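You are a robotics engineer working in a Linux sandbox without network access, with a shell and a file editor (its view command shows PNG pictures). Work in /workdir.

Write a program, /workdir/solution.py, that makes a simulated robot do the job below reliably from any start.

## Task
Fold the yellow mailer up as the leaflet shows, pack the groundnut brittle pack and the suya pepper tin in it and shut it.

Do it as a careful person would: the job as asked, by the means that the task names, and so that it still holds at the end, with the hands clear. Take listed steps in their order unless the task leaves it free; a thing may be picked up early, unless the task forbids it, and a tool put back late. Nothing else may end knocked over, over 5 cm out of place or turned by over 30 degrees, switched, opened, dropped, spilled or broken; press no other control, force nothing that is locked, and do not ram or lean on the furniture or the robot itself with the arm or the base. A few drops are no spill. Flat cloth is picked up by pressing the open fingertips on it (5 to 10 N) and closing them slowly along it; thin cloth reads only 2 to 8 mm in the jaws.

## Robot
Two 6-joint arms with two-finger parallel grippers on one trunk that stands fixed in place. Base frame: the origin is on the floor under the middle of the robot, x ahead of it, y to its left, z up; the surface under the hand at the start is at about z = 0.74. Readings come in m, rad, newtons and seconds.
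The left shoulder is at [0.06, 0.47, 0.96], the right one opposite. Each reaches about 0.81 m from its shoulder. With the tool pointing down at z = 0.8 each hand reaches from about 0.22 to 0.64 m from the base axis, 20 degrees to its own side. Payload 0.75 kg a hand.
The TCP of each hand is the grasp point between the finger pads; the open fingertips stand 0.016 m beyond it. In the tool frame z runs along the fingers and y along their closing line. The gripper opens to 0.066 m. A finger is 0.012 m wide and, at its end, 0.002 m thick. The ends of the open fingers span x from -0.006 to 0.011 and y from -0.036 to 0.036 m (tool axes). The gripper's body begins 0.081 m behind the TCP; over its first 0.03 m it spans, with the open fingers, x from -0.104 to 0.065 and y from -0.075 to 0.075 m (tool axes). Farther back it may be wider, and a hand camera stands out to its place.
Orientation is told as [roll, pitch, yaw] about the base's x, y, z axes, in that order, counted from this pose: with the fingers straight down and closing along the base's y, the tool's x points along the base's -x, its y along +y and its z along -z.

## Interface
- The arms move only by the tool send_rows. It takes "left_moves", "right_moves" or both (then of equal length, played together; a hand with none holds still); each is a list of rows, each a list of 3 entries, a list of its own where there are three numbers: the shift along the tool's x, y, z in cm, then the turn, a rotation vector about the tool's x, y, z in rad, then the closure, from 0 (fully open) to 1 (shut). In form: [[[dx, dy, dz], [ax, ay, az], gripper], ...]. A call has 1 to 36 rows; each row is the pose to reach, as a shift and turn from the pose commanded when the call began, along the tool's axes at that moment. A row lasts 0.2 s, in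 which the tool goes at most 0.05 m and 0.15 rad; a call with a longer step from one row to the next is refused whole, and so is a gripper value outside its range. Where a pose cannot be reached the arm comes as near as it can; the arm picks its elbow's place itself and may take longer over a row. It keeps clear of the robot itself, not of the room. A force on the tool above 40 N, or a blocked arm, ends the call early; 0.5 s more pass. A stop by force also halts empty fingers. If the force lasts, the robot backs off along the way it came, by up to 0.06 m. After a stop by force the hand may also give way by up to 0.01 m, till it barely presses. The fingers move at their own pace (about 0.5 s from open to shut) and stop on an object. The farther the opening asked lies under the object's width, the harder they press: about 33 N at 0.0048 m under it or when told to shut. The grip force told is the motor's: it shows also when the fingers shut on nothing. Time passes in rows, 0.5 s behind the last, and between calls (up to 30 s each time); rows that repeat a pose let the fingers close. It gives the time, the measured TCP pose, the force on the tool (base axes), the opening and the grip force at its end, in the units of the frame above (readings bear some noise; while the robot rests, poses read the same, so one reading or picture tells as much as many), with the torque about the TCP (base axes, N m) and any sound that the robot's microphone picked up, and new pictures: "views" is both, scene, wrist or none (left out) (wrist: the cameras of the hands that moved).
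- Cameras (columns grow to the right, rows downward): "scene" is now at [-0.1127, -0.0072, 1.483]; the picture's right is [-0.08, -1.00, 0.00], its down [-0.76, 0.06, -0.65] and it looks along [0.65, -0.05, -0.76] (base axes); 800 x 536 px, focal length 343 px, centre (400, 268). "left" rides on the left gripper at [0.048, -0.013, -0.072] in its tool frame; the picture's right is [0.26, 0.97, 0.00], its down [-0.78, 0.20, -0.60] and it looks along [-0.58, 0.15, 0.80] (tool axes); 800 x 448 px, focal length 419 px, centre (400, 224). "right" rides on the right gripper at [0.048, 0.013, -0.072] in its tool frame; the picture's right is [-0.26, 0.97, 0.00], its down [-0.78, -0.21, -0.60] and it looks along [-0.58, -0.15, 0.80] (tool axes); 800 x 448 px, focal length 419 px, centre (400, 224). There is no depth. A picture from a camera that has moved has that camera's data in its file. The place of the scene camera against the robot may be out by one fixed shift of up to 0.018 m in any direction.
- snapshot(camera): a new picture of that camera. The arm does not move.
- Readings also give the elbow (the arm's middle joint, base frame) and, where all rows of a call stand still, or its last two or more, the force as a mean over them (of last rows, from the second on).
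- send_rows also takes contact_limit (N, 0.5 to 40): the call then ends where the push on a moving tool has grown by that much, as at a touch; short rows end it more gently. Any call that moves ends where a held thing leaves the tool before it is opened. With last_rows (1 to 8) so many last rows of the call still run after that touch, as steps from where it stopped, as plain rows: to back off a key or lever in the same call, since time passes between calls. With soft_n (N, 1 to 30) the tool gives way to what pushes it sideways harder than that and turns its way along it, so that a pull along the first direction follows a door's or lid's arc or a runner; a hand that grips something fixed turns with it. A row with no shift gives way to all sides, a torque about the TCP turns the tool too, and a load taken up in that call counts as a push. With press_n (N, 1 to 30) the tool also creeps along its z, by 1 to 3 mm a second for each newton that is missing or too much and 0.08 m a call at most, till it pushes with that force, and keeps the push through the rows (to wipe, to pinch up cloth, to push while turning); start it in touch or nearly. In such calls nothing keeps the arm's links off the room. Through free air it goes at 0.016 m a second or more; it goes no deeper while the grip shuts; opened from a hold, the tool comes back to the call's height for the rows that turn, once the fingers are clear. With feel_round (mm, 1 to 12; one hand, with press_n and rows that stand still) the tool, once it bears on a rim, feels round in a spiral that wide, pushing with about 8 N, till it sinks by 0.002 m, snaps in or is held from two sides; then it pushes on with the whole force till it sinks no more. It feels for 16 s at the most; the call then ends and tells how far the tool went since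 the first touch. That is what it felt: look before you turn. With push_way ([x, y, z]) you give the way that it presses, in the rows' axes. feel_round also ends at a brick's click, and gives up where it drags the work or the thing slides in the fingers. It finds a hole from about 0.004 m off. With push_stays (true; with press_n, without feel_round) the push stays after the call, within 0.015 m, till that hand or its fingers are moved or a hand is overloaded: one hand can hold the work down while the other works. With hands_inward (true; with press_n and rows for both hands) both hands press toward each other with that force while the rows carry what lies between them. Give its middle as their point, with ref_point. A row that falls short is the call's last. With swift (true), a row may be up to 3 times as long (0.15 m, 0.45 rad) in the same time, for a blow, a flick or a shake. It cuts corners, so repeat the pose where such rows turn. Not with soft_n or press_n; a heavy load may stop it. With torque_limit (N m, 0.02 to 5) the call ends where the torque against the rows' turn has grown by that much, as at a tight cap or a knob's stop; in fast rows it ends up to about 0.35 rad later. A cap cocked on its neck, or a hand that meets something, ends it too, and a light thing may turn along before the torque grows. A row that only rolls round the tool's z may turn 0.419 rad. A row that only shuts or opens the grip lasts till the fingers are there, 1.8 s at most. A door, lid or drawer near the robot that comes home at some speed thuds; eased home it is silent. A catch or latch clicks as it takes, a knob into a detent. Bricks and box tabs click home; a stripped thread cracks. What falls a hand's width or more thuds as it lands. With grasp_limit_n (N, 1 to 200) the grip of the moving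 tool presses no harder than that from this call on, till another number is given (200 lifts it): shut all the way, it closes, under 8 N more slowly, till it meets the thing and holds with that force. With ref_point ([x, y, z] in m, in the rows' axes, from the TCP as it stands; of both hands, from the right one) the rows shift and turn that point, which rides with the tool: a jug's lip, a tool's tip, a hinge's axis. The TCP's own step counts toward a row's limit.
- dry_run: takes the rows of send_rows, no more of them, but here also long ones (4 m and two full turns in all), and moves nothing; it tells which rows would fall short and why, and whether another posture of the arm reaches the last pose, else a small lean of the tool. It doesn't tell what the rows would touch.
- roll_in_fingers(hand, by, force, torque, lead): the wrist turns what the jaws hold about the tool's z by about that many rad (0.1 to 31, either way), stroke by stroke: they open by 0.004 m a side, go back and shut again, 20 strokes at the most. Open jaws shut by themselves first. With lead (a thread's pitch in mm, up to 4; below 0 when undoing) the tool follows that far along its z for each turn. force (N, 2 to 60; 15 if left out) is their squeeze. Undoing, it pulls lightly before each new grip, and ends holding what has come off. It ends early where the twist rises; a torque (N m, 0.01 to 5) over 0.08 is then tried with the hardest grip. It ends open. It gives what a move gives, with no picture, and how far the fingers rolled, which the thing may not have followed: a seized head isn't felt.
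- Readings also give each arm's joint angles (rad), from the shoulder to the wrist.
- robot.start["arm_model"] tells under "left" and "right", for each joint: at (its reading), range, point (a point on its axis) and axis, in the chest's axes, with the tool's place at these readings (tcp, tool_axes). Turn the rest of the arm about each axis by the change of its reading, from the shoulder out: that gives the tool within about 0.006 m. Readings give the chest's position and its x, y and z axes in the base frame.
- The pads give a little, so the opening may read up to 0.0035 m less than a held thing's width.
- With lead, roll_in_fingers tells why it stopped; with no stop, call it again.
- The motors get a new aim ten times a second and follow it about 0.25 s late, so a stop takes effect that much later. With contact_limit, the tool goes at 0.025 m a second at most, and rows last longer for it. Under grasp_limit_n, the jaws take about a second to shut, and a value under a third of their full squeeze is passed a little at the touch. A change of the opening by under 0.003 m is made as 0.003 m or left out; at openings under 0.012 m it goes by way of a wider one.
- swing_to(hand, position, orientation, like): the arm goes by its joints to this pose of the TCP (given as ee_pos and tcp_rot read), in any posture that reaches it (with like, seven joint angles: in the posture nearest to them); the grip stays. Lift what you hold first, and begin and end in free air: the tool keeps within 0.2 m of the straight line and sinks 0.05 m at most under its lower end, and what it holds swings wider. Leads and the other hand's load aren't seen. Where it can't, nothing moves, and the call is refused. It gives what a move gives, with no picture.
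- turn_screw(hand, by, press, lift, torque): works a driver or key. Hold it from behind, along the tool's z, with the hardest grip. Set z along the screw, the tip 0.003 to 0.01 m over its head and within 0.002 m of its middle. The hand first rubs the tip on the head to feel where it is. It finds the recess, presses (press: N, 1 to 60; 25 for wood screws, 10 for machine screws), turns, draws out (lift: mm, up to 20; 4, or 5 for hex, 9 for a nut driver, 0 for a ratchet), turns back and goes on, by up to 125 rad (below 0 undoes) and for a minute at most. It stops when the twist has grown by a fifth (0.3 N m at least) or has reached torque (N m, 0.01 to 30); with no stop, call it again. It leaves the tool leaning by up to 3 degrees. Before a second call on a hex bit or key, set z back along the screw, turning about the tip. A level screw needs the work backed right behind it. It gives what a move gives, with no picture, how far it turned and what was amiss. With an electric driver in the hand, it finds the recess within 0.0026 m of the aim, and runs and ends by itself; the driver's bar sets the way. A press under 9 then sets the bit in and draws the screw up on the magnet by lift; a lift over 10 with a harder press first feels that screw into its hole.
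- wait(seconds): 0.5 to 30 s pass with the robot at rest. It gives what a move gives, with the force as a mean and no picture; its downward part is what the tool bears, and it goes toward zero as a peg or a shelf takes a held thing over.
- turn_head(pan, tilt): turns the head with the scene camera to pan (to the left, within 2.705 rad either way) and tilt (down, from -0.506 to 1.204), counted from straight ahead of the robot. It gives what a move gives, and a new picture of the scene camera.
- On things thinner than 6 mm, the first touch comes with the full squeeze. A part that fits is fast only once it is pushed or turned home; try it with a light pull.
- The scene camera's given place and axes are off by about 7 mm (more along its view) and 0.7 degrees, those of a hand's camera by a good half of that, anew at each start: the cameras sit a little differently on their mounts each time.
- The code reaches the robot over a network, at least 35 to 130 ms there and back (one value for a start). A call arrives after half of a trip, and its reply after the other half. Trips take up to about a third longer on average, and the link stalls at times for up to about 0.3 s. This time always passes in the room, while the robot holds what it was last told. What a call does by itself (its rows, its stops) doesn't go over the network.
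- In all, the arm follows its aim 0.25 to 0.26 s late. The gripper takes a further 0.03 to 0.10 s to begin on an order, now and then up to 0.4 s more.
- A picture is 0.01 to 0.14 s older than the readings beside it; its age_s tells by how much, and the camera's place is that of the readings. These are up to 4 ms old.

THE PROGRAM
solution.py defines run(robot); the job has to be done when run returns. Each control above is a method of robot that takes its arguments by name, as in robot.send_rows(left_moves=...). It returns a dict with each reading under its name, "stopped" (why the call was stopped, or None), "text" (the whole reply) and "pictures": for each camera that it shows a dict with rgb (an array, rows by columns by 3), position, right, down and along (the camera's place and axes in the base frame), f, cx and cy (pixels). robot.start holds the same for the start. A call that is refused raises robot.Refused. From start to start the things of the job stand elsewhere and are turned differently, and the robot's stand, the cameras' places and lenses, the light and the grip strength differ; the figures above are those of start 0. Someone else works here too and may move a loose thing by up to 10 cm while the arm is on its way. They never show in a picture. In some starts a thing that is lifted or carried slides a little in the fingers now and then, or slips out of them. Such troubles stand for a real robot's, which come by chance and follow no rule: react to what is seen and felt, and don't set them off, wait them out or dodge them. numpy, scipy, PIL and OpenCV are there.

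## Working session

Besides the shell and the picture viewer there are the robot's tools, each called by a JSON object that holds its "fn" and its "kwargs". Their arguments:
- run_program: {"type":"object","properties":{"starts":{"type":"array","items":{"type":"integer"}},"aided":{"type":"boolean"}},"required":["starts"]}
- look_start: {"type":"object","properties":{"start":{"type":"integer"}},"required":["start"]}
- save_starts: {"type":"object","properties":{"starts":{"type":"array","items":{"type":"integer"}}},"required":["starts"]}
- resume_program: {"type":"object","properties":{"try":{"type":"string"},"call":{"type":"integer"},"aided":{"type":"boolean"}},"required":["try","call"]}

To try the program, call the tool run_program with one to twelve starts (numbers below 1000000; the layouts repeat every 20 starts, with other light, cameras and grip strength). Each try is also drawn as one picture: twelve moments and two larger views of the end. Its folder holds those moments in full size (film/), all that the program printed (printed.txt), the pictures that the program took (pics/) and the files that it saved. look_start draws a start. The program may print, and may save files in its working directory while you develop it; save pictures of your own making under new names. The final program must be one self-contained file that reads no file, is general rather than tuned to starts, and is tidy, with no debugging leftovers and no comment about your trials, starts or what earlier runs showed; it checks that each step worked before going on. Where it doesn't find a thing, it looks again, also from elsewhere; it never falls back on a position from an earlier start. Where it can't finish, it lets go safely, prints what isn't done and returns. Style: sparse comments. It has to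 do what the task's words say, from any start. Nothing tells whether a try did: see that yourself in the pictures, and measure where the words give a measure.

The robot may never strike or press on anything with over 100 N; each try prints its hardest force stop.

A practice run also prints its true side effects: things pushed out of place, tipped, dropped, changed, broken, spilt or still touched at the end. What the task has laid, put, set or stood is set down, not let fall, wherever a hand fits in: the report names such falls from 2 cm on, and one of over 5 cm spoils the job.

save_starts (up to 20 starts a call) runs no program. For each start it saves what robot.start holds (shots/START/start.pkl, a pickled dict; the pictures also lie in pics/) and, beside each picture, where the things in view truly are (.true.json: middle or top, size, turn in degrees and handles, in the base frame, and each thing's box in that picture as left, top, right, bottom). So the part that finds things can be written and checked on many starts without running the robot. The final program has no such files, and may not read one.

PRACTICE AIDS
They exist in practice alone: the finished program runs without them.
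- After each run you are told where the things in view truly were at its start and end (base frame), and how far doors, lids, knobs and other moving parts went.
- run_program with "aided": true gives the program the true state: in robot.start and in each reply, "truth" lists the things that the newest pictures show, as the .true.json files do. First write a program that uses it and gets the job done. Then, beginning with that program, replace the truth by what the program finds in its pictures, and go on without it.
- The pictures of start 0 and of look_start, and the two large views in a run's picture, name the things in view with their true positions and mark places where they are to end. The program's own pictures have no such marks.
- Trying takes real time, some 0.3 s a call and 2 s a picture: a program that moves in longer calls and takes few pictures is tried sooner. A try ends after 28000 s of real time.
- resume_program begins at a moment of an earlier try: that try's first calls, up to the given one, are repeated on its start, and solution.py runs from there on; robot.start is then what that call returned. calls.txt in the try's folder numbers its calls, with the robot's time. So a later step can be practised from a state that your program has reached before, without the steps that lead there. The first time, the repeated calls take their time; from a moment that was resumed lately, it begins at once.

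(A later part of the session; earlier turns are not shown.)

{"fn": "run_program", "kwargs": {"starts": [104,109,111,113,114,115], "aided": true}}

```text
start 104: the program ran to its end; ended at 902 s after 313 calls; force stops 1, the hardest at 40 N; side effects: none; picture: runs/076_start104/film.png
truly, at the start (base frame, m): yellow mailer middle [0.277, 0.084, 0.741], turned -101.0 degrees; groundnut brittle pack middle [0.599, -0.177, 0.749], turned 88.0 degrees; yellow mailer inside top [0.281, 0.083, 0.743], turned -101.0 degrees; suya pepper tin middle [0.473, 0.272, 0.749], turned -44.0 degrees; yellow mailer left outer wall middle [0.302, 0.212, 0.741], turned to -0.0 degrees (shut 90.0, open 0.0); yellow mailer left back ear middle [0.389, 0.185, 0.741], turned to 0.0 degrees (shut 90.0, open 0.0); yellow mailer left wall top middle [0.309, 0.248, 0.741], turned to 0.0 degrees (shut 90.0, open 0.0); yellow mailer left inner wall middle [0.316, 0.282, 0.741], turned to 0.0 degrees (shut 90.0, open 0.0); yellow mailer left front ear middle [0.212, 0.22, 0.741], turned to -0.0 degrees (shut 90.0, open 0.0); yellow mailer left lid wing middle [0.477, 0.157, 0.741], turned to 0.0 degrees (shut 90.0, open 0.0); yellow mailer back wall middle [0.366, 0.066, 0.741], turned to -0.0 degrees (shut 90.0, open 0.0); yellow mailer lid middle [0.455, 0.048, 0.741], turned to -0.0 degrees (shut 90.0, open 0.0); yellow mailer front wall middle [0.187, 0.102, 0.741], turned to 0.0 degrees (shut 90.0, open 0.0); yellow mailer tuck flap middle [0.539, 0.032, 0.741], turned to -0.0 degrees (shut 90.0, open 0.0); yellow mailer right back ear middle [0.341, -0.053, 0.741], turned to 0.0 degrees (shut 90.0, open 0.0); yellow mailer right outer wall middle [0.251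, -0.045, 0.741], turned to -0.0 degrees (shut 90.0, open 0.0)
truly, at the end (base frame, m): yellow mailer right wall top middle [0.359, -0.095, 0.807], turned to 81.0 degrees (shut 90.0, open 0.0); yellow mailer left wall top middle [0.362, 0.095, 0.807], turned to 83.0 degrees (shut 90.0, open 0.0); yellow mailer right outer wall middle [0.359, -0.099, 0.774], turned to 89.6 degrees (shut 90.0, open 0.0); yellow mailer left outer wall middle [0.362, 0.098, 0.774], turned to 89.6 degrees (shut 90.0, open 0.0); yellow mailer right lid wing middle [0.36, -0.087, 0.78], turned to 89.1 degrees (shut 90.0, open 0.0); yellow mailer left lid wing middle [0.363, 0.087, 0.78], turned to 89.1 degrees (shut 90.0, open 0.0); yellow mailer right inner wall middle [0.359, -0.091, 0.776], turned to 98.3 degrees (shut 90.0, open 0.0); yellow mailer left inner wall middle [0.362, 0.091, 0.775], turned to 96.4 degrees (shut 90.0, open 0.0); yellow mailer lid middle [0.361, 0.0, 0.804], turned to 91.5 degrees (shut 90.0, open 0.0); yellow mailer front wall middle [0.301, 0.001, 0.774], turned to 89.4 degrees (shut 90.0, open 0.0); yellow mailer tuck flap middle [0.304, 0.001, 0.773], turned to 88.1 degrees (shut 90.0, open 0.0); yellow mailer back wall middle [0.419, -0.001, 0.774], turned to 90.8 degrees (shut 90.0, open 0.0); leaflet middle [0.756, 0.269, 0.873], turned -80.0 degrees
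truly, parts that move: yellow mailer left outer wall turns from 90 (shut) to 0 (open) degrees: -0 at the start, -0 to 90.4 on the way, 89.6 at the end; yellow mailer left back ear turns from 90 (shut) to 0 (open) degrees: 0 at the start, 0 to 166.1 on the way, 89.5 at the end; yellow mailer left wall top turns from 90 (shut) to 0 (open) degrees: 0 at the start, -0.1 to 98.3 on the way, 83 at the end; yellow mailer left inner wall turns from 90 (shut) to 0 (open) degrees: 0 at the start, 0 to 104.6 on the way, 96.4 at the end; yellow mailer left front ear turns from 90 (shut) to 0 (open) degrees: -0 at the start, -18.3 to 172 on the way, 89.5 at the end; yellow mailer left lid wing turns from 90 (shut) to 0 (open) degrees: 0 at the start, -3.5 to 90.9 on the way, 89.1 at the end; yellow mailer back wall turns from 90 (shut) to 0 (open) degrees: -0 at the start, -0 to 92.3 on the way, 90.8 at the end; yellow mailer lid turns from 90 (shut) to 0 (open) degrees: -0 at the start, -34.4 to 91.5 on the way, 91.5 at the end
The mailer is folded, packed and shut.

start 109: the program ran to its end; ended at 715 s after 239 calls; force stops 0; side effects: none; picture: runs/076_start109/film.png
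truly, at the start (base frame, m): yellow mailer middle [0.362, 0.117, 0.741], turned -69.0 degrees; groundnut brittle pack middle [0.523, -0.172, 0.749], turned 175.0 degrees; yellow mailer inside top [0.366, 0.118, 0.743], turned -69.0 degrees; suya pepper tin middle [0.448, 0.384, 0.749], turned 86.0 degrees; yellow mailer left outer wall middle [0.314, 0.239, 0.741], turned to -0.0 degrees (shut 90.0, open 0.0); yellow mailer left back ear middle [0.402, 0.263, 0.741], turned to 0.0 degrees (shut 90.0, open 0.0); yellow mailer left wall top middle [0.301, 0.272, 0.741], turned to 0.0 degrees (shut 90.0, open 0.0); yellow mailer left inner wall middle [0.288, 0.305, 0.741], turned to 0.0 degrees (shut 90.0, open 0.0); yellow mailer left front ear middle [0.234, 0.197, 0.741], turned to -0.0 degrees (shut 90.0, open 0.0); yellow mailer back wall middle [0.447, 0.15, 0.741], turned to -0.0 degrees (shut 90.0, open 0.0); yellow mailer left lid wing middle [0.491, 0.287, 0.741], turned to 0.0 degrees (shut 90.0, open 0.0); yellow mailer front wall middle [0.277, 0.084, 0.741], turned to 0.0 degrees (shut 90.0, open 0.0); yellow mailer lid middle [0.531, 0.183, 0.741], turned to -0.0 degrees (shut 90.0, open 0.0); yellow mailer right back ear middle [0.49, 0.037, 0.741], turned to 0.0 degrees (shut 90.0, open 0.0); yellow mailer right outer wall middle [0.41, -0.005, 0.741], turned to -0.0 degrees (shut 90.0, open 0.0); yellow mailer tuck flap middle [0.611, 0.215, 0.741], turned to -0.0 degrees (shut 90.0, open 0.0)
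truly, at the end (base frame, m): yellow mailer left wall top middle [0.367, 0.098, 0.807], turned to 82.0 degrees (shut 90.0, open 0.0); yellow mailer right wall top middle [0.368, -0.093, 0.807], turned to 81.1 degrees (shut 90.0, open 0.0); yellow mailer left outer wall middle [0.367, 0.101, 0.774], turned to 89.6 degrees (shut 90.0, open 0.0); yellow mailer left lid wing middle [0.368, 0.09, 0.78], turned to 89.1 degrees (shut 90.0, open 0.0); yellow mailer right outer wall middle [0.368, -0.096, 0.774], turned to 89.6 degrees (shut 90.0, open 0.0); yellow mailer left inner wall middle [0.367, 0.094, 0.775], turned to 97.3 degrees (shut 90.0, open 0.0); yellow mailer right lid wing middle [0.369, -0.085, 0.78], turned to 89.1 degrees (shut 90.0, open 0.0); yellow mailer right inner wall middle [0.368, -0.089, 0.776], turned to 98.2 degrees (shut 90.0, open 0.0); yellow mailer lid middle [0.368, 0.002, 0.804], turned to 91.5 degrees (shut 90.0, open 0.0); yellow mailer front wall middle [0.308, 0.002, 0.774], turned to 89.4 degrees (shut 90.0, open 0.0); yellow mailer tuck flap middle [0.311, 0.002, 0.773], turned to 88.1 degrees (shut 90.0, open 0.0); yellow mailer back wall middle [0.426, 0.002, 0.774], turned to 90.8 degrees (shut 90.0, open 0.0)
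truly, parts that move: yellow mailer left outer wall turns from 90 (shut) to 0 (open) degrees: -0 at the start, -0 to 90.4 on the way, 89.6 at the end; yellow mailer left back ear turns from 90 (shut) to 0 (open) degrees: 0 at the start, 0 to 167.3 on the way, 89.5 at the end; yellow mailer left wall top turns from 90 (shut) to 0 (open) degrees: 0 at the start, -0.1 to 98.3 on the way, 82 at the end; yellow mailer left inner wall turns from 90 (shut) to 0 (open) degrees: 0 at the start, 0 to 107 on the way, 97.3 at the end; yellow mailer left front ear turns from 90 (shut) to 0 (open) degrees: -0 at the start, -29.1 to 169.7 on the way, 89.5 at the end; yellow mailer back wall turns from 90 (shut) to 0 (open) degrees: -0 at the start, -0 to 92.3 on the way, 90.8 at the end; yellow mailer left lid wing turns from 90 (shut) to 0 (open) degrees: 0 at the start, -3.5 to 91.1 on the way, 89.1 at the end; yellow mailer front wall turns from 90 (shut) to 0 (open) degrees: 0 at the start, 0 to 148.7 on the way, 89.4 at the end
The mailer is folded, packed and shut.

start 111: the program ran to its end; ended at 716 s after 239 calls; force stops 0; side effects: none; picture: runs/076_start111/film.png
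truly, at the start (base frame, m): yellow mailer middle [0.318, 0.075, 0.741], turned -68.0 degrees; groundnut brittle pack middle [0.466, -0.151, 0.749], turned -117.0 degrees; yellow mailer inside top [0.322, 0.077, 0.743], turned -68.0 degrees; suya pepper tin middle [0.55, 0.363, 0.749], turned 61.0 degrees; yellow mailer left lid wing middle [0.445, 0.247, 0.741], turned to 0.0 degrees (shut 90.0, open 0.0); yellow mailer left back ear middle [0.356, 0.222, 0.741], turned to 0.0 degrees (shut 90.0, open 0.0); yellow mailer left inner wall middle [0.242, 0.262, 0.741], turned to 0.0 degrees (shut 90.0, open 0.0); yellow mailer left wall top middle [0.255, 0.229, 0.741], turned to 0.0 degrees (shut 90.0, open 0.0); yellow mailer left outer wall middle [0.269, 0.196, 0.741], turned to -0.0 degrees (shut 90.0, open 0.0); yellow mailer lid middle [0.486, 0.144, 0.741], turned to -0.0 degrees (shut 90.0, open 0.0); yellow mailer back wall middle [0.403, 0.11, 0.741], turned to -0.0 degrees (shut 90.0, open 0.0); yellow mailer tuck flap middle [0.566, 0.177, 0.741], turned to -0.0 degrees (shut 90.0, open 0.0); yellow mailer right lid wing middle [0.529, 0.042, 0.741], turned to 0.0 degrees (shut 90.0, open 0.0)
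truly, at the end (base frame, m): yellow mailer right wall top middle [0.365, -0.091, 0.807], turned to 83.1 degrees (shut 90.0, open 0.0); yellow mailer left wall top middle [0.359, 0.1, 0.807], turned to 81.1 degrees (shut 90.0, open 0.0); yellow mailer right outer wall middle [0.365, -0.094, 0.774], turned to 89.6 degrees (shut 90.0, open 0.0); yellow mailer right lid wing middle [0.366, -0.083, 0.78], turned to 89.1 degrees (shut 90.0, open 0.0); yellow mailer right inner wall middle [0.365, -0.087, 0.775], turned to 96.3 degrees (shut 90.0, open 0.0); yellow mailer left outer wall middle [0.359, 0.103, 0.774], turned to 89.6 degrees (shut 90.0, open 0.0); yellow mailer left lid wing middle [0.361, 0.092, 0.78], turned to 89.1 degrees (shut 90.0, open 0.0); yellow mailer left inner wall middle [0.359, 0.096, 0.776], turned to 98.2 degrees (shut 90.0, open 0.0); yellow mailer lid middle [0.363, 0.004, 0.804], turned to 91.5 degrees (shut 90.0, open 0.0); yellow mailer front wall middle [0.303, 0.003, 0.774], turned to 89.4 degrees (shut 90.0, open 0.0); yellow mailer tuck flap middle [0.306, 0.003, 0.773], turned to 88.1 degrees (shut 90.0, open 0.0); yellow mailer back wall middle [0.421, 0.006, 0.774], turned to 90.8 degrees (shut 90.0, open 0.0)
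truly, parts that move: yellow mailer left lid wing turns from 90 (shut) to 0 (open) degrees: 0 at the start, -1.1 to 92.2 on the way, 89.1 at the end; yellow mailer left back ear turns from 90 (shut) to 0 (open) degrees: 0 at the start, 0 to 166 on the way, 89.5 at the end; yellow mailer left inner wall turns from 90 (shut) to 0 (open) degrees: 0 at the start, 0 to 105.7 on the way, 98.2 at the end; yellow mailer left wall top turns from 90 (shut) to 0 (open) degrees: 0 at the start, -0.1 to 98.4 on the way, 81.1 at the end; yellow mailer left outer wall turns from 90 (shut) to 0 (open) degrees: -0 at the start, -0.2 to 90.4 on the way, 89.6 at the end; yellow mailer lid turns from 90 (shut) to 0 (open) degrees: -0 at the start, -34.9 to 91.5 on the way, 91.5 at the end; yellow mailer back wall turns from 90 (shut) to 0 (open) degrees: -0 at the start, -0 to 92.3 on the way, 90.8 at the end; yellow mailer tuck flap turns from 90 (shut) to 0 (open) degrees: -0 at the start, -3.6 to 120.2 on the way, 88.1 at the end
The mailer is folded, packed and shut.

start 113: the program ran to its end; ended at 702 s after 237 calls; force stops 0; side effects: none; picture: runs/076_start113/film.png
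truly, at the start (base frame, m): yellow mailer middle [0.322, -0.103, 0.741], turned -76.0 degrees; groundnut brittle pack middle [0.568, -0.33, 0.749], turned -158.0 degrees; yellow mailer inside top [0.326, -0.102, 0.743], turned -76.0 degrees; suya pepper tin middle [0.473, 0.302, 0.749], turned 154.0 degrees; yellow mailer right inner wall middle [0.37, -0.299, 0.741], turned to 0.0 degrees (shut 90.0, open 0.0); yellow mailer right wall top middle [0.362, -0.265, 0.741], turned to 0.0 degrees (shut 90.0, open 0.0); yellow mailer right outer wall middle [0.353, -0.23, 0.741], turned to -0.0 degrees (shut 90.0, open 0.0); yellow mailer right back ear middle [0.439, -0.199, 0.741], turned to 0.0 degrees (shut 90.0, open 0.0); yellow mailer right front ear middle [0.264, -0.242, 0.741], turned to -0.0 degrees (shut 90.0, open 0.0); yellow mailer right lid wing middle [0.525, -0.168, 0.741], turned to 0.0 degrees (shut 90.0, open 0.0); yellow mailer left inner wall middle [0.274, 0.093, 0.741], turned to 0.0 degrees (shut 90.0, open 0.0); yellow mailer left wall top middle [0.282, 0.059, 0.741], turned to 0.0 degrees (shut 90.0, open 0.0); yellow mailer left back ear middle [0.381, 0.036, 0.741], turned to 0.0 degrees (shut 90.0, open 0.0); yellow mailer left outer wall middle [0.291, 0.024, 0.741], turned to -0.0 degrees (shut 90.0, open 0.0); yellow mailer back wall middle [0.411, -0.081, 0.741], turned to -0.0 degrees (shut 90.0, open 0.0); yellow mailer left lid wing middle [0.472, 0.048, 0.741], turned to 0.0 degrees (shut 90.0, open 0.0)
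truly, at the end (base frame, m): yellow mailer left wall top middle [0.373, 0.097, 0.807], turned to 83.0 degrees (shut 90.0, open 0.0); yellow mailer right wall top middle [0.377, -0.093, 0.807], turned to 80.8 degrees (shut 90.0, open 0.0); yellow mailer left outer wall middle [0.372, 0.1, 0.774], turned to 89.6 degrees (shut 90.0, open 0.0); yellow mailer right outer wall middle [0.377, -0.097, 0.774], turned to 89.6 degrees (shut 90.0, open 0.0); yellow mailer left lid wing middle [0.374, 0.089, 0.78], turned to 89.1 degrees (shut 90.0, open 0.0); yellow mailer left inner wall middle [0.373, 0.093, 0.775], turned to 96.3 degrees (shut 90.0, open 0.0); yellow mailer right lid wing middle [0.378, -0.086, 0.78], turned to 89.1 degrees (shut 90.0, open 0.0); yellow mailer right inner wall middle [0.377, -0.09, 0.776], turned to 98.5 degrees (shut 90.0, open 0.0); yellow mailer lid middle [0.376, 0.002, 0.804], turned to 91.4 degrees (shut 90.0, open 0.0); yellow mailer front wall middle [0.316, 0.0, 0.774], turned to 89.4 degrees (shut 90.0, open 0.0); yellow mailer tuck flap middle [0.319, 0.0, 0.773], turned to 88.2 degrees (shut 90.0, open 0.0); yellow mailer back wall middle [0.433, 0.003, 0.774], turned to 90.9 degrees (shut 90.0, open 0.0); leaflet middle [0.749, 0.297, 0.873], turned -80.0 degrees
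truly, parts that move: yellow mailer right inner wall turns from 90 (shut) to 0 (open) degrees: 0 at the start, 0 to 106.6 on the way, 98.5 at the end; yellow mailer right wall top turns from 90 (shut) to 0 (open) degrees: 0 at the start, 0 to 98.5 on the way, 80.8 at the end; yellow mailer right outer wall turns from 90 (shut) to 0 (open) degrees: -0 at the start, -0.1 to 90.4 on the way, 89.6 at the end; yellow mailer right back ear turns from 90 (shut) to 0 (open) degrees: 0 at the start, 0 to 169.4 on the way, 89.5 at the end; yellow mailer right front ear turns from 90 (shut) to 0 (open) degrees: -0 at the start, -20.6 to 170.5 on the way, 89.5 at the end; yellow mailer right lid wing turns from 90 (shut) to 0 (open) degrees: 0 at the start, 0 to 91.3 on the way, 89.1 at the end; yellow mailer left inner wall turns from 90 (shut) to 0 (open) degrees: 0 at the start, 0 to 106.6 on the way, 96.3 at the end; yellow mailer left wall top turns from 90 (shut) to 0 (open) degrees: 0 at the start, 0 to 98.3 on the way, 83 at the end
The mailer is folded, packed and shut.

start 114: the program ran to its end; ended at 851 s after 291 calls; force stops 0; side effects: none; picture: runs/076_start114/film.png
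truly, at the start (base frame, m): yellow mailer middle [0.362, -0.155, 0.741], turned -100.0 degrees; groundnut brittle pack middle [0.516, -0.397, 0.749], turned 80.0 degrees; yellow mailer inside top [0.366, -0.156, 0.743], turned -100.0 degrees; suya pepper tin middle [0.353, 0.177, 0.749], turned 125.0 degrees; yellow mailer right inner wall middle [0.327, -0.354, 0.741], turned to 0.0 degrees (shut 90.0, open 0.0); yellow mailer right wall top middle [0.334, -0.32, 0.741], turned to 0.0 degrees (shut 90.0, open 0.0); yellow mailer right back ear middle [0.43, -0.29, 0.741], turned to 0.0 degrees (shut 90.0, open 0.0); yellow mailer right outer wall middle [0.34, -0.284, 0.741], turned to -0.0 degrees (shut 90.0, open 0.0); yellow mailer right lid wing middle [0.522, -0.296, 0.741], turned to 0.0 degrees (shut 90.0, open 0.0); yellow mailer right front ear middle [0.253, -0.259, 0.741], turned to -0.0 degrees (shut 90.0, open 0.0); yellow mailer left front ear middle [0.294, -0.02, 0.741], turned to -0.0 degrees (shut 90.0, open 0.0); yellow mailer back wall middle [0.453, -0.171, 0.741], turned to -0.0 degrees (shut 90.0, open 0.0); yellow mailer left wall top middle [0.391, 0.009, 0.741], turned to 0.0 degrees (shut 90.0, open 0.0); yellow mailer left inner wall middle [0.397, 0.044, 0.741], turned to 0.0 degrees (shut 90.0, open 0.0); yellow mailer left outer wall middle [0.385, -0.026, 0.741], turned to -0.0 degrees (shut 90.0, open 0.0); yellow mailer lid middle [0.541, -0.187, 0.741], turned to -0.0 degrees (shut 90.0, open 0.0)
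truly, at the end (base frame, m): yellow mailer right wall top middle [0.363, -0.099, 0.807], turned to 81.2 degrees (shut 90.0, open 0.0); yellow mailer left wall top middle [0.36, 0.092, 0.807], turned to 81.6 degrees (shut 90.0, open 0.0); yellow mailer right outer wall middle [0.363, -0.102, 0.774], turned to 89.6 degrees (shut 90.0, open 0.0); yellow mailer left outer wall middle [0.36, 0.095, 0.774], turned to 89.6 degrees (shut 90.0, open 0.0); yellow mailer right lid wing middle [0.364, -0.091, 0.78], turned to 89.1 degrees (shut 90.0, open 0.0); yellow mailer left lid wing middle [0.361, 0.084, 0.78], turned to 89.1 degrees (shut 90.0, open 0.0); yellow mailer right inner wall middle [0.363, -0.095, 0.776], turned to 98.1 degrees (shut 90.0, open 0.0); yellow mailer left inner wall middle [0.36, 0.088, 0.776], turned to 97.7 degrees (shut 90.0, open 0.0); yellow mailer lid middle [0.362, -0.003, 0.804], turned to 91.5 degrees (shut 90.0, open 0.0); yellow mailer front wall middle [0.302, -0.004, 0.774], turned to 89.4 degrees (shut 90.0, open 0.0); yellow mailer tuck flap middle [0.305, -0.004, 0.773], turned to 88.1 degrees (shut 90.0, open 0.0); yellow mailer back wall middle [0.42, -0.003, 0.774], turned to 90.9 degrees (shut 90.0, open 0.0); leaflet middle [0.672, 0.31, 0.873], turned -94.0 degrees
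truly, parts that move: yellow mailer right inner wall turns from 90 (shut) to 0 (open) degrees: 0 at the start, 0 to 107.8 on the way, 98.1 at the end; yellow mailer right wall top turns from 90 (shut) to 0 (open) degrees: 0 at the start, -0.1 to 98.4 on the way, 81.2 at the end; yellow mailer right back ear turns from 90 (shut) to 0 (open) degrees: 0 at the start, 0 to 172 on the way, 89.5 at the end; yellow mailer right outer wall turns from 90 (shut) to 0 (open) degrees: -0 at the start, -0.1 to 90.4 on the way, 89.6 at the end; yellow mailer right lid wing turns from 90 (shut) to 0 (open) degrees: 0 at the start, 0 to 91.1 on the way, 89.1 at the end; yellow mailer right front ear turns from 90 (shut) to 0 (open) degrees: -0 at the start, -31.4 to 170.5 on the way, 89.5 at the end; yellow mailer left front ear turns from 90 (shut) to 0 (open) degrees: -0 at the start, -31.5 to 169.4 on the way, 89.5 at the end; yellow mailer back wall turns from 90 (shut) to 0 (open) degrees: -0 at the start, -0 to 92.3 on the way, 90.9 at the end
The mailer is folded, packed and shut.

start 115: the program ran to its end; ended at 718 s after 251 calls; force stops 0; side effects: none; picture: runs/076_start115/film.png
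truly, at the start (base frame, m): yellow mailer middle [0.342, -0.041, 0.741], turned -114.0 degrees; groundnut brittle pack middle [0.462, -0.335, 0.749], turned -27.0 degrees; yellow mailer inside top [0.346, -0.043, 0.743], turned -114.0 degrees; suya pepper tin middle [0.566, 0.099, 0.749], turned -145.0 degrees; yellow mailer right lid wing middle [0.463, -0.217, 0.741], turned to 0.0 degrees (shut 90.0, open 0.0); yellow mailer right back ear middle [0.375, -0.189, 0.741], turned to 0.0 degrees (shut 90.0, open 0.0); yellow mailer right inner wall middle [0.259, -0.225, 0.741], turned to 0.0 degrees (shut 90.0, open 0.0); yellow mailer right wall top middle [0.274, -0.193, 0.741], turned to 0.0 degrees (shut 90.0, open 0.0); yellow mailer right outer wall middle [0.289, -0.16, 0.741], turned to -0.0 degrees (shut 90.0, open 0.0); yellow mailer lid middle [0.508, -0.116, 0.741], turned to -0.0 degrees (shut 90.0, open 0.0); yellow mailer back wall middle [0.426, -0.079, 0.741], turned to -0.0 degrees (shut 90.0, open 0.0); yellow mailer tuck flap middle [0.586, -0.151, 0.741], turned to -0.0 degrees (shut 90.0, open 0.0); yellow mailer right front ear middle [0.21, -0.114, 0.741], turned to -0.0 degrees (shut 90.0, open 0.0); yellow mailer front wall middle [0.259, -0.004, 0.741], turned to 0.0 degrees (shut 90.0, open 0.0); yellow mailer left lid wing middle [0.554, -0.015, 0.741], turned to 0.0 degrees (shut 90.0, open 0.0); yellow mailer left back ear middle [0.475, 0.032, 0.741], turned to 0.0 degrees (shut 90.0, open 0.0)
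truly, at the end (base frame, m): yellow mailer right wall top middle [0.378, -0.096, 0.807], turned to 82.7 degrees (shut 90.0, open 0.0); yellow mailer left wall top middle [0.376, 0.095, 0.807], turned to 81.2 degrees (shut 90.0, open 0.0); yellow mailer right outer wall middle [0.378, -0.099, 0.774], turned to 89.6 degrees (shut 90.0, open 0.0); yellow mailer right lid wing middle [0.379, -0.088, 0.78], turned to 89.1 degrees (shut 90.0, open 0.0); yellow mailer left outer wall middle [0.375, 0.098, 0.774], turned to 89.6 degrees (shut 90.0, open 0.0); yellow mailer right inner wall middle [0.378, -0.092, 0.775], turned to 96.6 degrees (shut 90.0, open 0.0); yellow mailer left lid wing middle [0.377, 0.087, 0.78], turned to 89.1 degrees (shut 90.0, open 0.0); yellow mailer left inner wall middle [0.376, 0.091, 0.776], turned to 98.1 degrees (shut 90.0, open 0.0); yellow mailer lid middle [0.377, 0.0, 0.804], turned to 91.5 degrees (shut 90.0, open 0.0); yellow mailer front wall middle [0.317, -0.001, 0.774], turned to 89.4 degrees (shut 90.0, open 0.0); yellow mailer tuck flap middle [0.32, -0.001, 0.773], turned to 88.1 degrees (shut 90.0, open 0.0); yellow mailer back wall middle [0.435, 0.0, 0.774], turned to 90.8 degrees (shut 90.0, open 0.0); leaflet middle [0.766, 0.126, 0.873], turned -79.0 degrees
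truly, parts that move: yellow mailer right lid wing turns from 90 (shut) to 0 (open) degrees: 0 at the start, -2.2 to 90.8 on the way, 89.1 at the end; yellow mailer right back ear turns from 90 (shut) to 0 (open) degrees: 0 at the start, 0 to 166.9 on the way, 89.5 at the end; yellow mailer right inner wall turns from 90 (shut) to 0 (open) degrees: 0 at the start, 0 to 110.4 on the way, 96.6 at the end; yellow mailer right wall top turns from 90 (shut) to 0 (open) degrees: 0 at the start, -0.1 to 97.8 on the way, 82.7 at the end; yellow mailer right outer wall turns from 90 (shut) to 0 (open) degrees: -0 at the start, -0 to 90.4 on the way, 89.6 at the end; yellow mailer lid turns from 90 (shut) to 0 (open) degrees: -0 at the start, -30.5 to 91.5 on the way, 91.5 at the end; yellow mailer back wall turns from 90 (shut) to 0 (open) degrees: -0 at the start, -0 to 92 on the way, 90.8 at the end; yellow mailer tuck flap turns from 90 (shut) to 0 (open) degrees: -0 at the start, -3.6 to 125.7 on the way, 88.1 at the end
The mailer is folded, packed and shut.
```

```bash
cd /workdir && python3 sm.py 076
```

```text
076_start104 |1@12 T [!the suya pepper tin has been m] T T |2@45 S |3@51 pry spat over [!stopped in row 26 (left hand):] S <q0.84 d-0.1,6.3> over |4@94 ears [!out of reach] ears [!out of reach] ears [!out of reach] ears S ears [!out of reach] ears |5@179 back scoop roll seat |6@238 scoop roll seat |7@263 T T |8@285 wings <q0.53 d-1.0,1.9> tuck in in |9@313
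076_start109 |1@12 T T |2@36 S |3@42 pry spat over |4@68 ears ears |5@100 S back scoop roll seat |6@164 scoop roll seat |7@189 T T |8@211 wings tuck in in |9@239
076_start111 |1@12 T T |2@36 S |3@42 pry spat over |4@68 ears S ears |5@105 back scoop roll seat |6@160 scoop roll seat |7@185 T T |8@207 wings tuck carry in in |9@239
076_start113 |1@12 T T |2@36 S |3@42 pry spat over |4@68 ears ears |5@100 back scoop roll seat |6@155 scoop roll seat |7@180 shift T T |8@209 wings tuck in in |9@237
076_start114 |1@21 T T |2@45 S S |3@56 pry spat over |4@82 ears ears S ears |5@131 back scoop roll seat |6@186 shift scoop roll seat |7@218 T T |8@240 wings tuck in in [!stopped in row 14 (right hand)] carry lift_lid in in |9@291
076_start115 |1@12 T T |2@36 S |3@42 pry spat over |4@68 ears ears |5@100 S back scoop roll seat |6@147 scoop roll seat |7@172 T T [!the groundnut brittle pack has] T |8@203 wings [!the mailer has been moved] wings carry carry tuck carry in in |9@251
```

```bash
cd /workdir && ls && wc -l src/*.py && cat mk.py
```

```text
K.pkl
b3_old.py
build.py
cal2.py
core1.py
e1.py
e2.py
e3.py
e4.py
ed.py
exp.py
fin.py
fing.py
g1.py
g2.py
kin.py
lg
lib.py
lk.py
lk2.py
lk3.py
m1.png
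m2.png
mk.py
mock.py
mont.py
o1.py
o2.py
o3.py
old
opt.py
p1.py
pics
rect.py
runs
s1.txt
s2.txt
sh.py
shots
sm.py
solution.py
src
st.py
start0
stiff.py
stiff2.py
sweep.py
sweep2.py
t1.py
t2.py
t3.py
t4.py
t5.py
tcal.py
tfit.py
tmpl.pkl
tref.py
tz.py
x.py
x1.py
  288 src/a_core.py
  172 src/b2_fit.py
   77 src/b3_goods.py
  283 src/b_vision.py
  141 src/c_task.py
  417 src/d_fold.py
  140 src/dbg.py
  327 src/e_pack.py
   26 src/f_run.py
 1871 total
# mk.py exp MARK runprefix file.py | mk.py final | mk.py [first last [runprefix]]  -> solution.py   (env SNAP=0 leaves the extra snapshots out)
import sys,glob,base64,os,re
F=['a_core','b_vision','b2_fit','b3_goods','c_task','d_fold','e_pack','f_run']
S={f:open(f'/workdir/src/{f}.py').read().strip('\n')+'\n\n\n' for f in F+['dbg']}
def build(first=0,last=8,blob='',snap=1,clear=0,exp=''):
    return S['a_core']+S['dbg']+''.join(S[f] for f in F[1:])+exp+'\nEXP=%d\n'%bool(exp)+'_reg()\nFIRST,LAST,SNAP,CLEAR=%d,%d,%d,%d\nBLOB=%r\n'%(first,last,snap,clear,blob)
if __name__=='__main__':
    a=sys.argv[1:]
    if a==['final']: out=''.join(l for l in ''.join(S[f] for f in F).splitlines(True) if '#DBG' not in l).rstrip('\n')+'\n'
    elif a[0]=='exp':
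        R=sorted(glob.glob('runs/'+a[2]+'*'))[-1]; print(R,[l for l in open(R+'/log.txt') if l.startswith('== checkpoint %s '%a[1])])
        out=build(0,0,base64.b64encode(open(f'{R}/state_{a[1]}.pkl','rb').read()).decode(),exp=open(a[3]).read())
    else:
        first,last=(int(a[0]),int(a[1])) if a else (0,8); blob=''
        if first:
            R=sorted(glob.glob('runs/'+a[2]+'*'))[-1]; blob=base64.b64encode(open(f'{R}/state_{first}.pkl','rb').read()).decode()
            print(R,[l for l in open(R+'/log.txt') if l.startswith('== checkpoint %d '%first)])
        out=build(first,last,blob,int(os.environ.get('SNAP',1)))
    open('solution.py','w').write(out); compile(out,'s','exec'); print(out.count('\n'),'lines')
```

```bash
cd /workdir && cat src/a_core.py
```

```text
"""Folds the mailer, packs the tin and the pack, and shuts it. Lengths are in mm, angles in degrees unless said."""
import re
from contextlib import suppress
from functools import partial
from itertools import product

import cv2
import numpy as np
from scipy.ndimage import map_coordinates
from scipy.optimize import least_squares
from scipy.spatial.transform import Rotation

TABLE = 740.0
CARD = 3.0
JOINTS = [0, 1, 3, 4, 5, 6]
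DOWN = np.diag([-1.0, 1.0, -1.0])
X, Y, Z = np.eye(3)


class Failed(Exception):
    """The job cannot go on."""


class Stopped(Exception):
    """A step went wrong and has to be begun anew."""


def vec(*a):
    return np.array(a, float)


def unit(v):
    return np.asarray(v, float) / np.linalg.norm(v)


def rotm(v):
    return cv2.Rodrigues(np.asarray(v, float))[0]


def rotv(R):
    return Rotation.from_matrix(R).as_rotvec()


def turn(axis, degrees):
    return rotm(np.radians(degrees) * unit(axis))


def sin(degrees):
    return np.sin(np.radians(degrees))


def cos(degrees):
    return np.cos(np.radians(degrees))


def tan(degrees):
    return np.tan(np.radians(degrees))


def nearest_rotation(M):
    u, _, v = np.linalg.svd(np.array(M, float))
    return u @ v


def axes(z, y):
    """Tool orientation with the fingers along z and their closing line as near to y as that allows."""
    z = unit(z)
    y = unit(y - z * np.dot(y, z))
    return np.column_stack([np.cross(y, z), y, z])


# ---------------------------------------------------------------- arms

TIP = vec(3, 0, 16)
OPEN_WIDTH = 66.0
STIFFNESS = vec(80, 280, 350, 55, 80, 14)
BODY = np.array([(x, y, z) for xs, ys, zs in (((-24, 24), (-75, 75), (-81, -112)), ((41, 63), (-25, 25), (-69, -91)),
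                                              ((-104, -60), (-25, 25), (-105, -160))) for x in xs for y in ys for z in zs])
DECK = vec(172, 833)
POSTURE = vec(0.5, -0.1, 2.1, 0, 1.2, -0.3)


class Arm:
    """One arm: its kinematics, its calibration and what it was last told."""

    def __init__(self, name, start):
        model = start["arm_model"][name]
        chest = vec(0, 0, start["chest position"][2]) * 1000
        self.name = name
        self.side = 1 if name == "left" else -1
        self.at = vec(*model["at"])[JOINTS]
        self.limits = np.array(model["range"])[JOINTS]
        self.points = np.array(model["point"])[JOINTS] * 1000 + chest
        self.axes = np.array([unit(a) for a in np.array(model["axis"])[JOINTS]])
        self.tool = vec(*model["tcp"]) * 1000 + chest, nearest_rotation(np.array(model["tool_axes"]).T)
        self.offset = np.zeros(6)
        self.rest_pose = vec(330, 330 * self.side, 930), turn(Z, -45 * self.side) @ DOWN
        self.finger = 0
        self.grip = 0.0
        self.lean = np.zeros(6)
        self.read(start)
        self.told, self.q, self.load = self.reading, self.joints, np.zeros(3)
        cam = start["pictures"][name]
        p, R = self.told
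        self.mount = (nearest_rotation([cam["right"], cam["down"], cam["along"]]) @ R,
                      R.T @ (vec(*cam["position"]) * 1000 - p))

    def read(self, reply):
        self.joints = vec(*reply[self.name + "_joint angles"])[JOINTS]
        self.reading = (vec(*reply[self.name + "_ee_pos"]) * 1000,
                        Rotation.from_euler("xyz", reply[self.name + "_tcp_rot"]).as_matrix() @ DOWN)
        self.width = reply[self.name + "_gripper_width"] * 1000

    @property
    def holds(self):
        return self.grip > 0.99 and self.width > 30

    def choose_finger(self, R, direction):
        """Works from now on with the finger that lies this way when the tool stands as R."""
        self.finger = np.sign(direction @ R[:, 1])

    def give_way(self):
        """After a stop the robot holds the pose that it has got to."""
        self.q, self.lean = self.joints + self.offset, np.zeros(6)
        self.told = self.order(self.q, np.zeros(3))

    def chain(self, q):
        R, t, points, spins = np.eye(3), np.zeros(3), [], []
        for axis, point, angle in zip(self.axes, self.points, q - self.at):
            points.append(R @ point + t)
            spins.append(R @ axis)
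            Q = rotm(axis * angle)
            R, t = R @ Q, R @ (point - Q @ point) + t
        return R @ self.tool[0] + t, R @ self.tool[1], np.array(points), np.array(spins)

    def solve(self, p, R, q):
        q = np.array(q, float)
        for _ in range(40):
            p1, R1, points, spins = self.chain(q)
            miss = np.r_[p - p1, 200 * rotv(R @ R1.T)]
            if np.abs(miss).max() < 0.02:
                break
            J = np.r_[np.cross(spins, p1 - points).T, 200 * spins.T]
            step = np.linalg.solve(J.T @ J + np.eye(6), J.T @ miss)
            q += step * min(1, 0.4 / np.abs(step).max())
        return q

    def tip(self, grip=None):
        """The working point in the tool's frame: the tip of one finger, or the middle between both."""
        return TIP + self.finger * (1 - (self.grip if grip is None else grip)) * OPEN_WIDTH / 2 * Y

    def pose(self, q=None):
        """Where the working point and the tool are at these true joint angles (as measured, if left out)."""
        p, R = self.chain(self.joints + self.offset if q is None else q)[:2]
        return p + R @ self.tip(), R

    @property
    def aim(self):
        return self.pose(self.q)

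    def reach(self, p, R):
        """How far the wrist is from the shoulder with the fingertips at p."""
        return np.linalg.norm(p - 216 * R[:, 2] - self.points[1])

    def fits(self, p, R):
        """Whether the hand can stand so: within reach, and clear of the robot's own deck."""
        body = p + (BODY - TIP) @ R.T
        return self.reach(p, R) < 570 and np.linalg.norm(np.maximum(body[:, ::2] - DECK, 0), axis=1).min() > 13

    def slanted(self, p):
        """Fingers down at p, leaning toward the arm's own side as far as the reach asks for."""
        out = (p - self.points[0]) * [1, 1, 0]
        lean = np.clip((np.linalg.norm(out) - 490) / 4, 20, 42)
        return axes(-unit(unit(-out) + Y * self.side) * sin(lean) - Z * cos(lean), Y)

    def oriented(self, heading, along, across):
        """Fingers down with the camera toward heading (from ahead to the arm's own side), leaning along and across that."""
        d = vec(cos(heading), self.side * sin(heading), 0)
        z = -(Z + tan(along) * d + tan(across) * np.cross(Z, d))
        return axes(z, np.cross(z, d))

    def camera(self, joints):
        p, R = self.chain(joints + self.offset)[:2]
        return self.mount[0] @ R.T, p + R @ self.mount[1]

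    def order(self, q, load):
        """The pose to command so that the soft joints come to q and press with the given force."""
        p, R, points, spins = self.chain(q)
        lever = lambda j, c: np.cross(spins[j], c - points[j])[2] / 1000
        play = vec(.002, .003 + .025 * abs(lever(1, points[4])), .008, .003, .0035, .003)
        sag = -vec(0, .042 * lever(1, points[4]), .033 * lever(2, points[4]), .05 * lever(3, p), .012 * lever(4, p), 0)
        self.lean = np.clip(self.lean + (q - self.q) / (0.25 * play), -1, 1)
        self.q, self.load = q, load
        torque = np.cross(spins, p + R @ TIP - points) @ load / 1000
        return self.chain(q - self.offset + play * self.lean - sag + torque / STIFFNESS)[:2]


class To:
    """A waypoint; what is left out stays as it was."""

    def __init__(self, p=None, R=None, grip=None, load=None):
        self.values = p, R, grip, load


def within_limits(rows):
    """Splits the steps that are too long for one row. Each arm's list begins with the pose that it has now."""
    out = {arm: [] for arm in rows}
    for i in range(1, min(map(len, rows.values()))):
        steps = {arm: (r[i][0] - r[i - 1][0], rotv(r[i][1] @ r[i - 1][1].T), r[i][2] - r[i - 1][2]) for arm, r in rows.items()}
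        count = 1 + int(max(max(np.linalg.norm(shift) / 49.5, np.linalg.norm(spin) / 0.149) for shift, spin, _ in steps.values()))
        for arm, (shift, spin, closing) in steps.items():
            p, R, grip = rows[arm][i - 1]
            out[arm] += [(p + f * shift, rotm(f * spin) @ R, float(np.clip(grip + f * closing, 0, 1)))
                         for f in np.arange(1, count + 1) / count]
    return out


class Rig:
    """Both arms and the calls that move them."""

    def __init__(self, robot):
        self.robot = robot
        self.left, self.right = self.arms = Arm("left", robot.start), Arm("right", robot.start)
        self.reply, self.pictures, self.clicks = robot.start, {}, 0

    def take(self, reply):
        self.reply, self.pictures = reply, dict(reply.get("pictures") or {})
        self.clicks += str(reply.get("heard")).count("click")
        for arm in self.arms:
            arm.read(reply)

    def swing(self, arm, p, R):
        """Goes to a pose by the joints, which also makes the commanded pose known again after a stop."""
        q = arm.solve(p - R @ arm.tip(), R, POSTURE)
        told = arm.chain(q - arm.offset)[:2]
        self.take(self.robot.swing_to(hand=arm.name, position=(told[0] / 1000).tolist(), like=np.insert(q, 2, 0).tolist(),
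                                      orientation=Rotation.from_matrix(told[1] @ DOWN).as_euler("xyz").tolist()))
        arm.told, arm.q, arm.lean, arm.load = told, q, np.zeros(6), np.zeros(3)
        LOG.note(self, [arm])  #DBG

    def wait(self, seconds):
        if seconds:
            self.take(self.robot.wait(seconds=seconds))

    def move(self, paths, step=25.0, swivel=6.5, rest=0, views="none", **options):
        """Leads the arms together through their waypoints, at so many mm and degrees a row."""
        rows = {arm: [] for arm in paths}
        now = {arm: (*arm.aim, arm.grip, arm.load) for arm in paths}
        for i in range(max(map(len, paths.values()))):
            goal = {arm: tuple(old if new is None else new for old, new in zip(now[arm], path[i].values))
                    if i < len(path) else now[arm] for arm, path in paths.items()}
            spin = {arm: rotv(goal[arm][1] @ now[arm][1].T) for arm in paths}
            count = 1
            for arm in paths:
                angle = np.linalg.norm(spin[arm])
                way = np.linalg.norm(goal[arm][0] - now[arm][0]) + angle * np.linalg.norm(arm.tip())
                way += abs(goal[arm][2] - now[arm][2]) * 25
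                way += np.linalg.norm(goal[arm][3] - now[arm][3]) * 2
                count = max(count, int(np.ceil(max(way / step, np.degrees(angle) / swivel) - 1e-3)))
            for arm in paths:
                for f in np.arange(1, count + 1) / count:
                    p, grip, load = (now[arm][k] + f * (goal[arm][k] - now[arm][k]) for k in (0, 2, 3))
                    R = rotm(spin[arm] * f) @ now[arm][1]
                    q = arm.solve(p - R @ arm.tip(grip), R, arm.q)
                    LOG.reach(arm, q, p - R @ arm.tip(grip), R, grip)  #DBG
                    rows[arm].append((*arm.order(q, load), float(np.clip(grip, 0, 1))))
            now = goal
        rows = within_limits({arm: [(*arm.told, arm.grip)] + rows[arm] + rows[arm][-1:] * rest for arm in paths})
        total = min(map(len, rows.values()))
        for first in range(0, total, 36):
            moves = {}
            for arm in paths:
                p0, R0 = arm.told
                moves[arm.name + "_moves"] = [[(R0.T @ (p - p0) / 10).tolist(), rotv(R0.T @ R).tolist(), grip]
                                              for p, R, grip in rows[arm][first:first + 36]]
                *arm.told, arm.grip = rows[arm][first:first + 36][-1]
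            if first + 36 >= total and views != "none":
                options["views"] = views
            self.take(self.robot.send_rows(**moves, **options))
            LOG.note(self, list(paths))  #DBG
            short = [arm for arm in paths if re.search(arm.name + r" hand out of reach.*short by (?!0\.0 m)", self.reply["text"])]
            if self.reply["stopped"] or short:
                for arm in self.arms if self.reply["stopped"] else short:
                    arm.give_way()
                raise Stopped(self.reply["stopped"] or "out of reach")

    def go(self, arm, *waypoints, **options):
        self.move({arm: waypoints}, **options)
```

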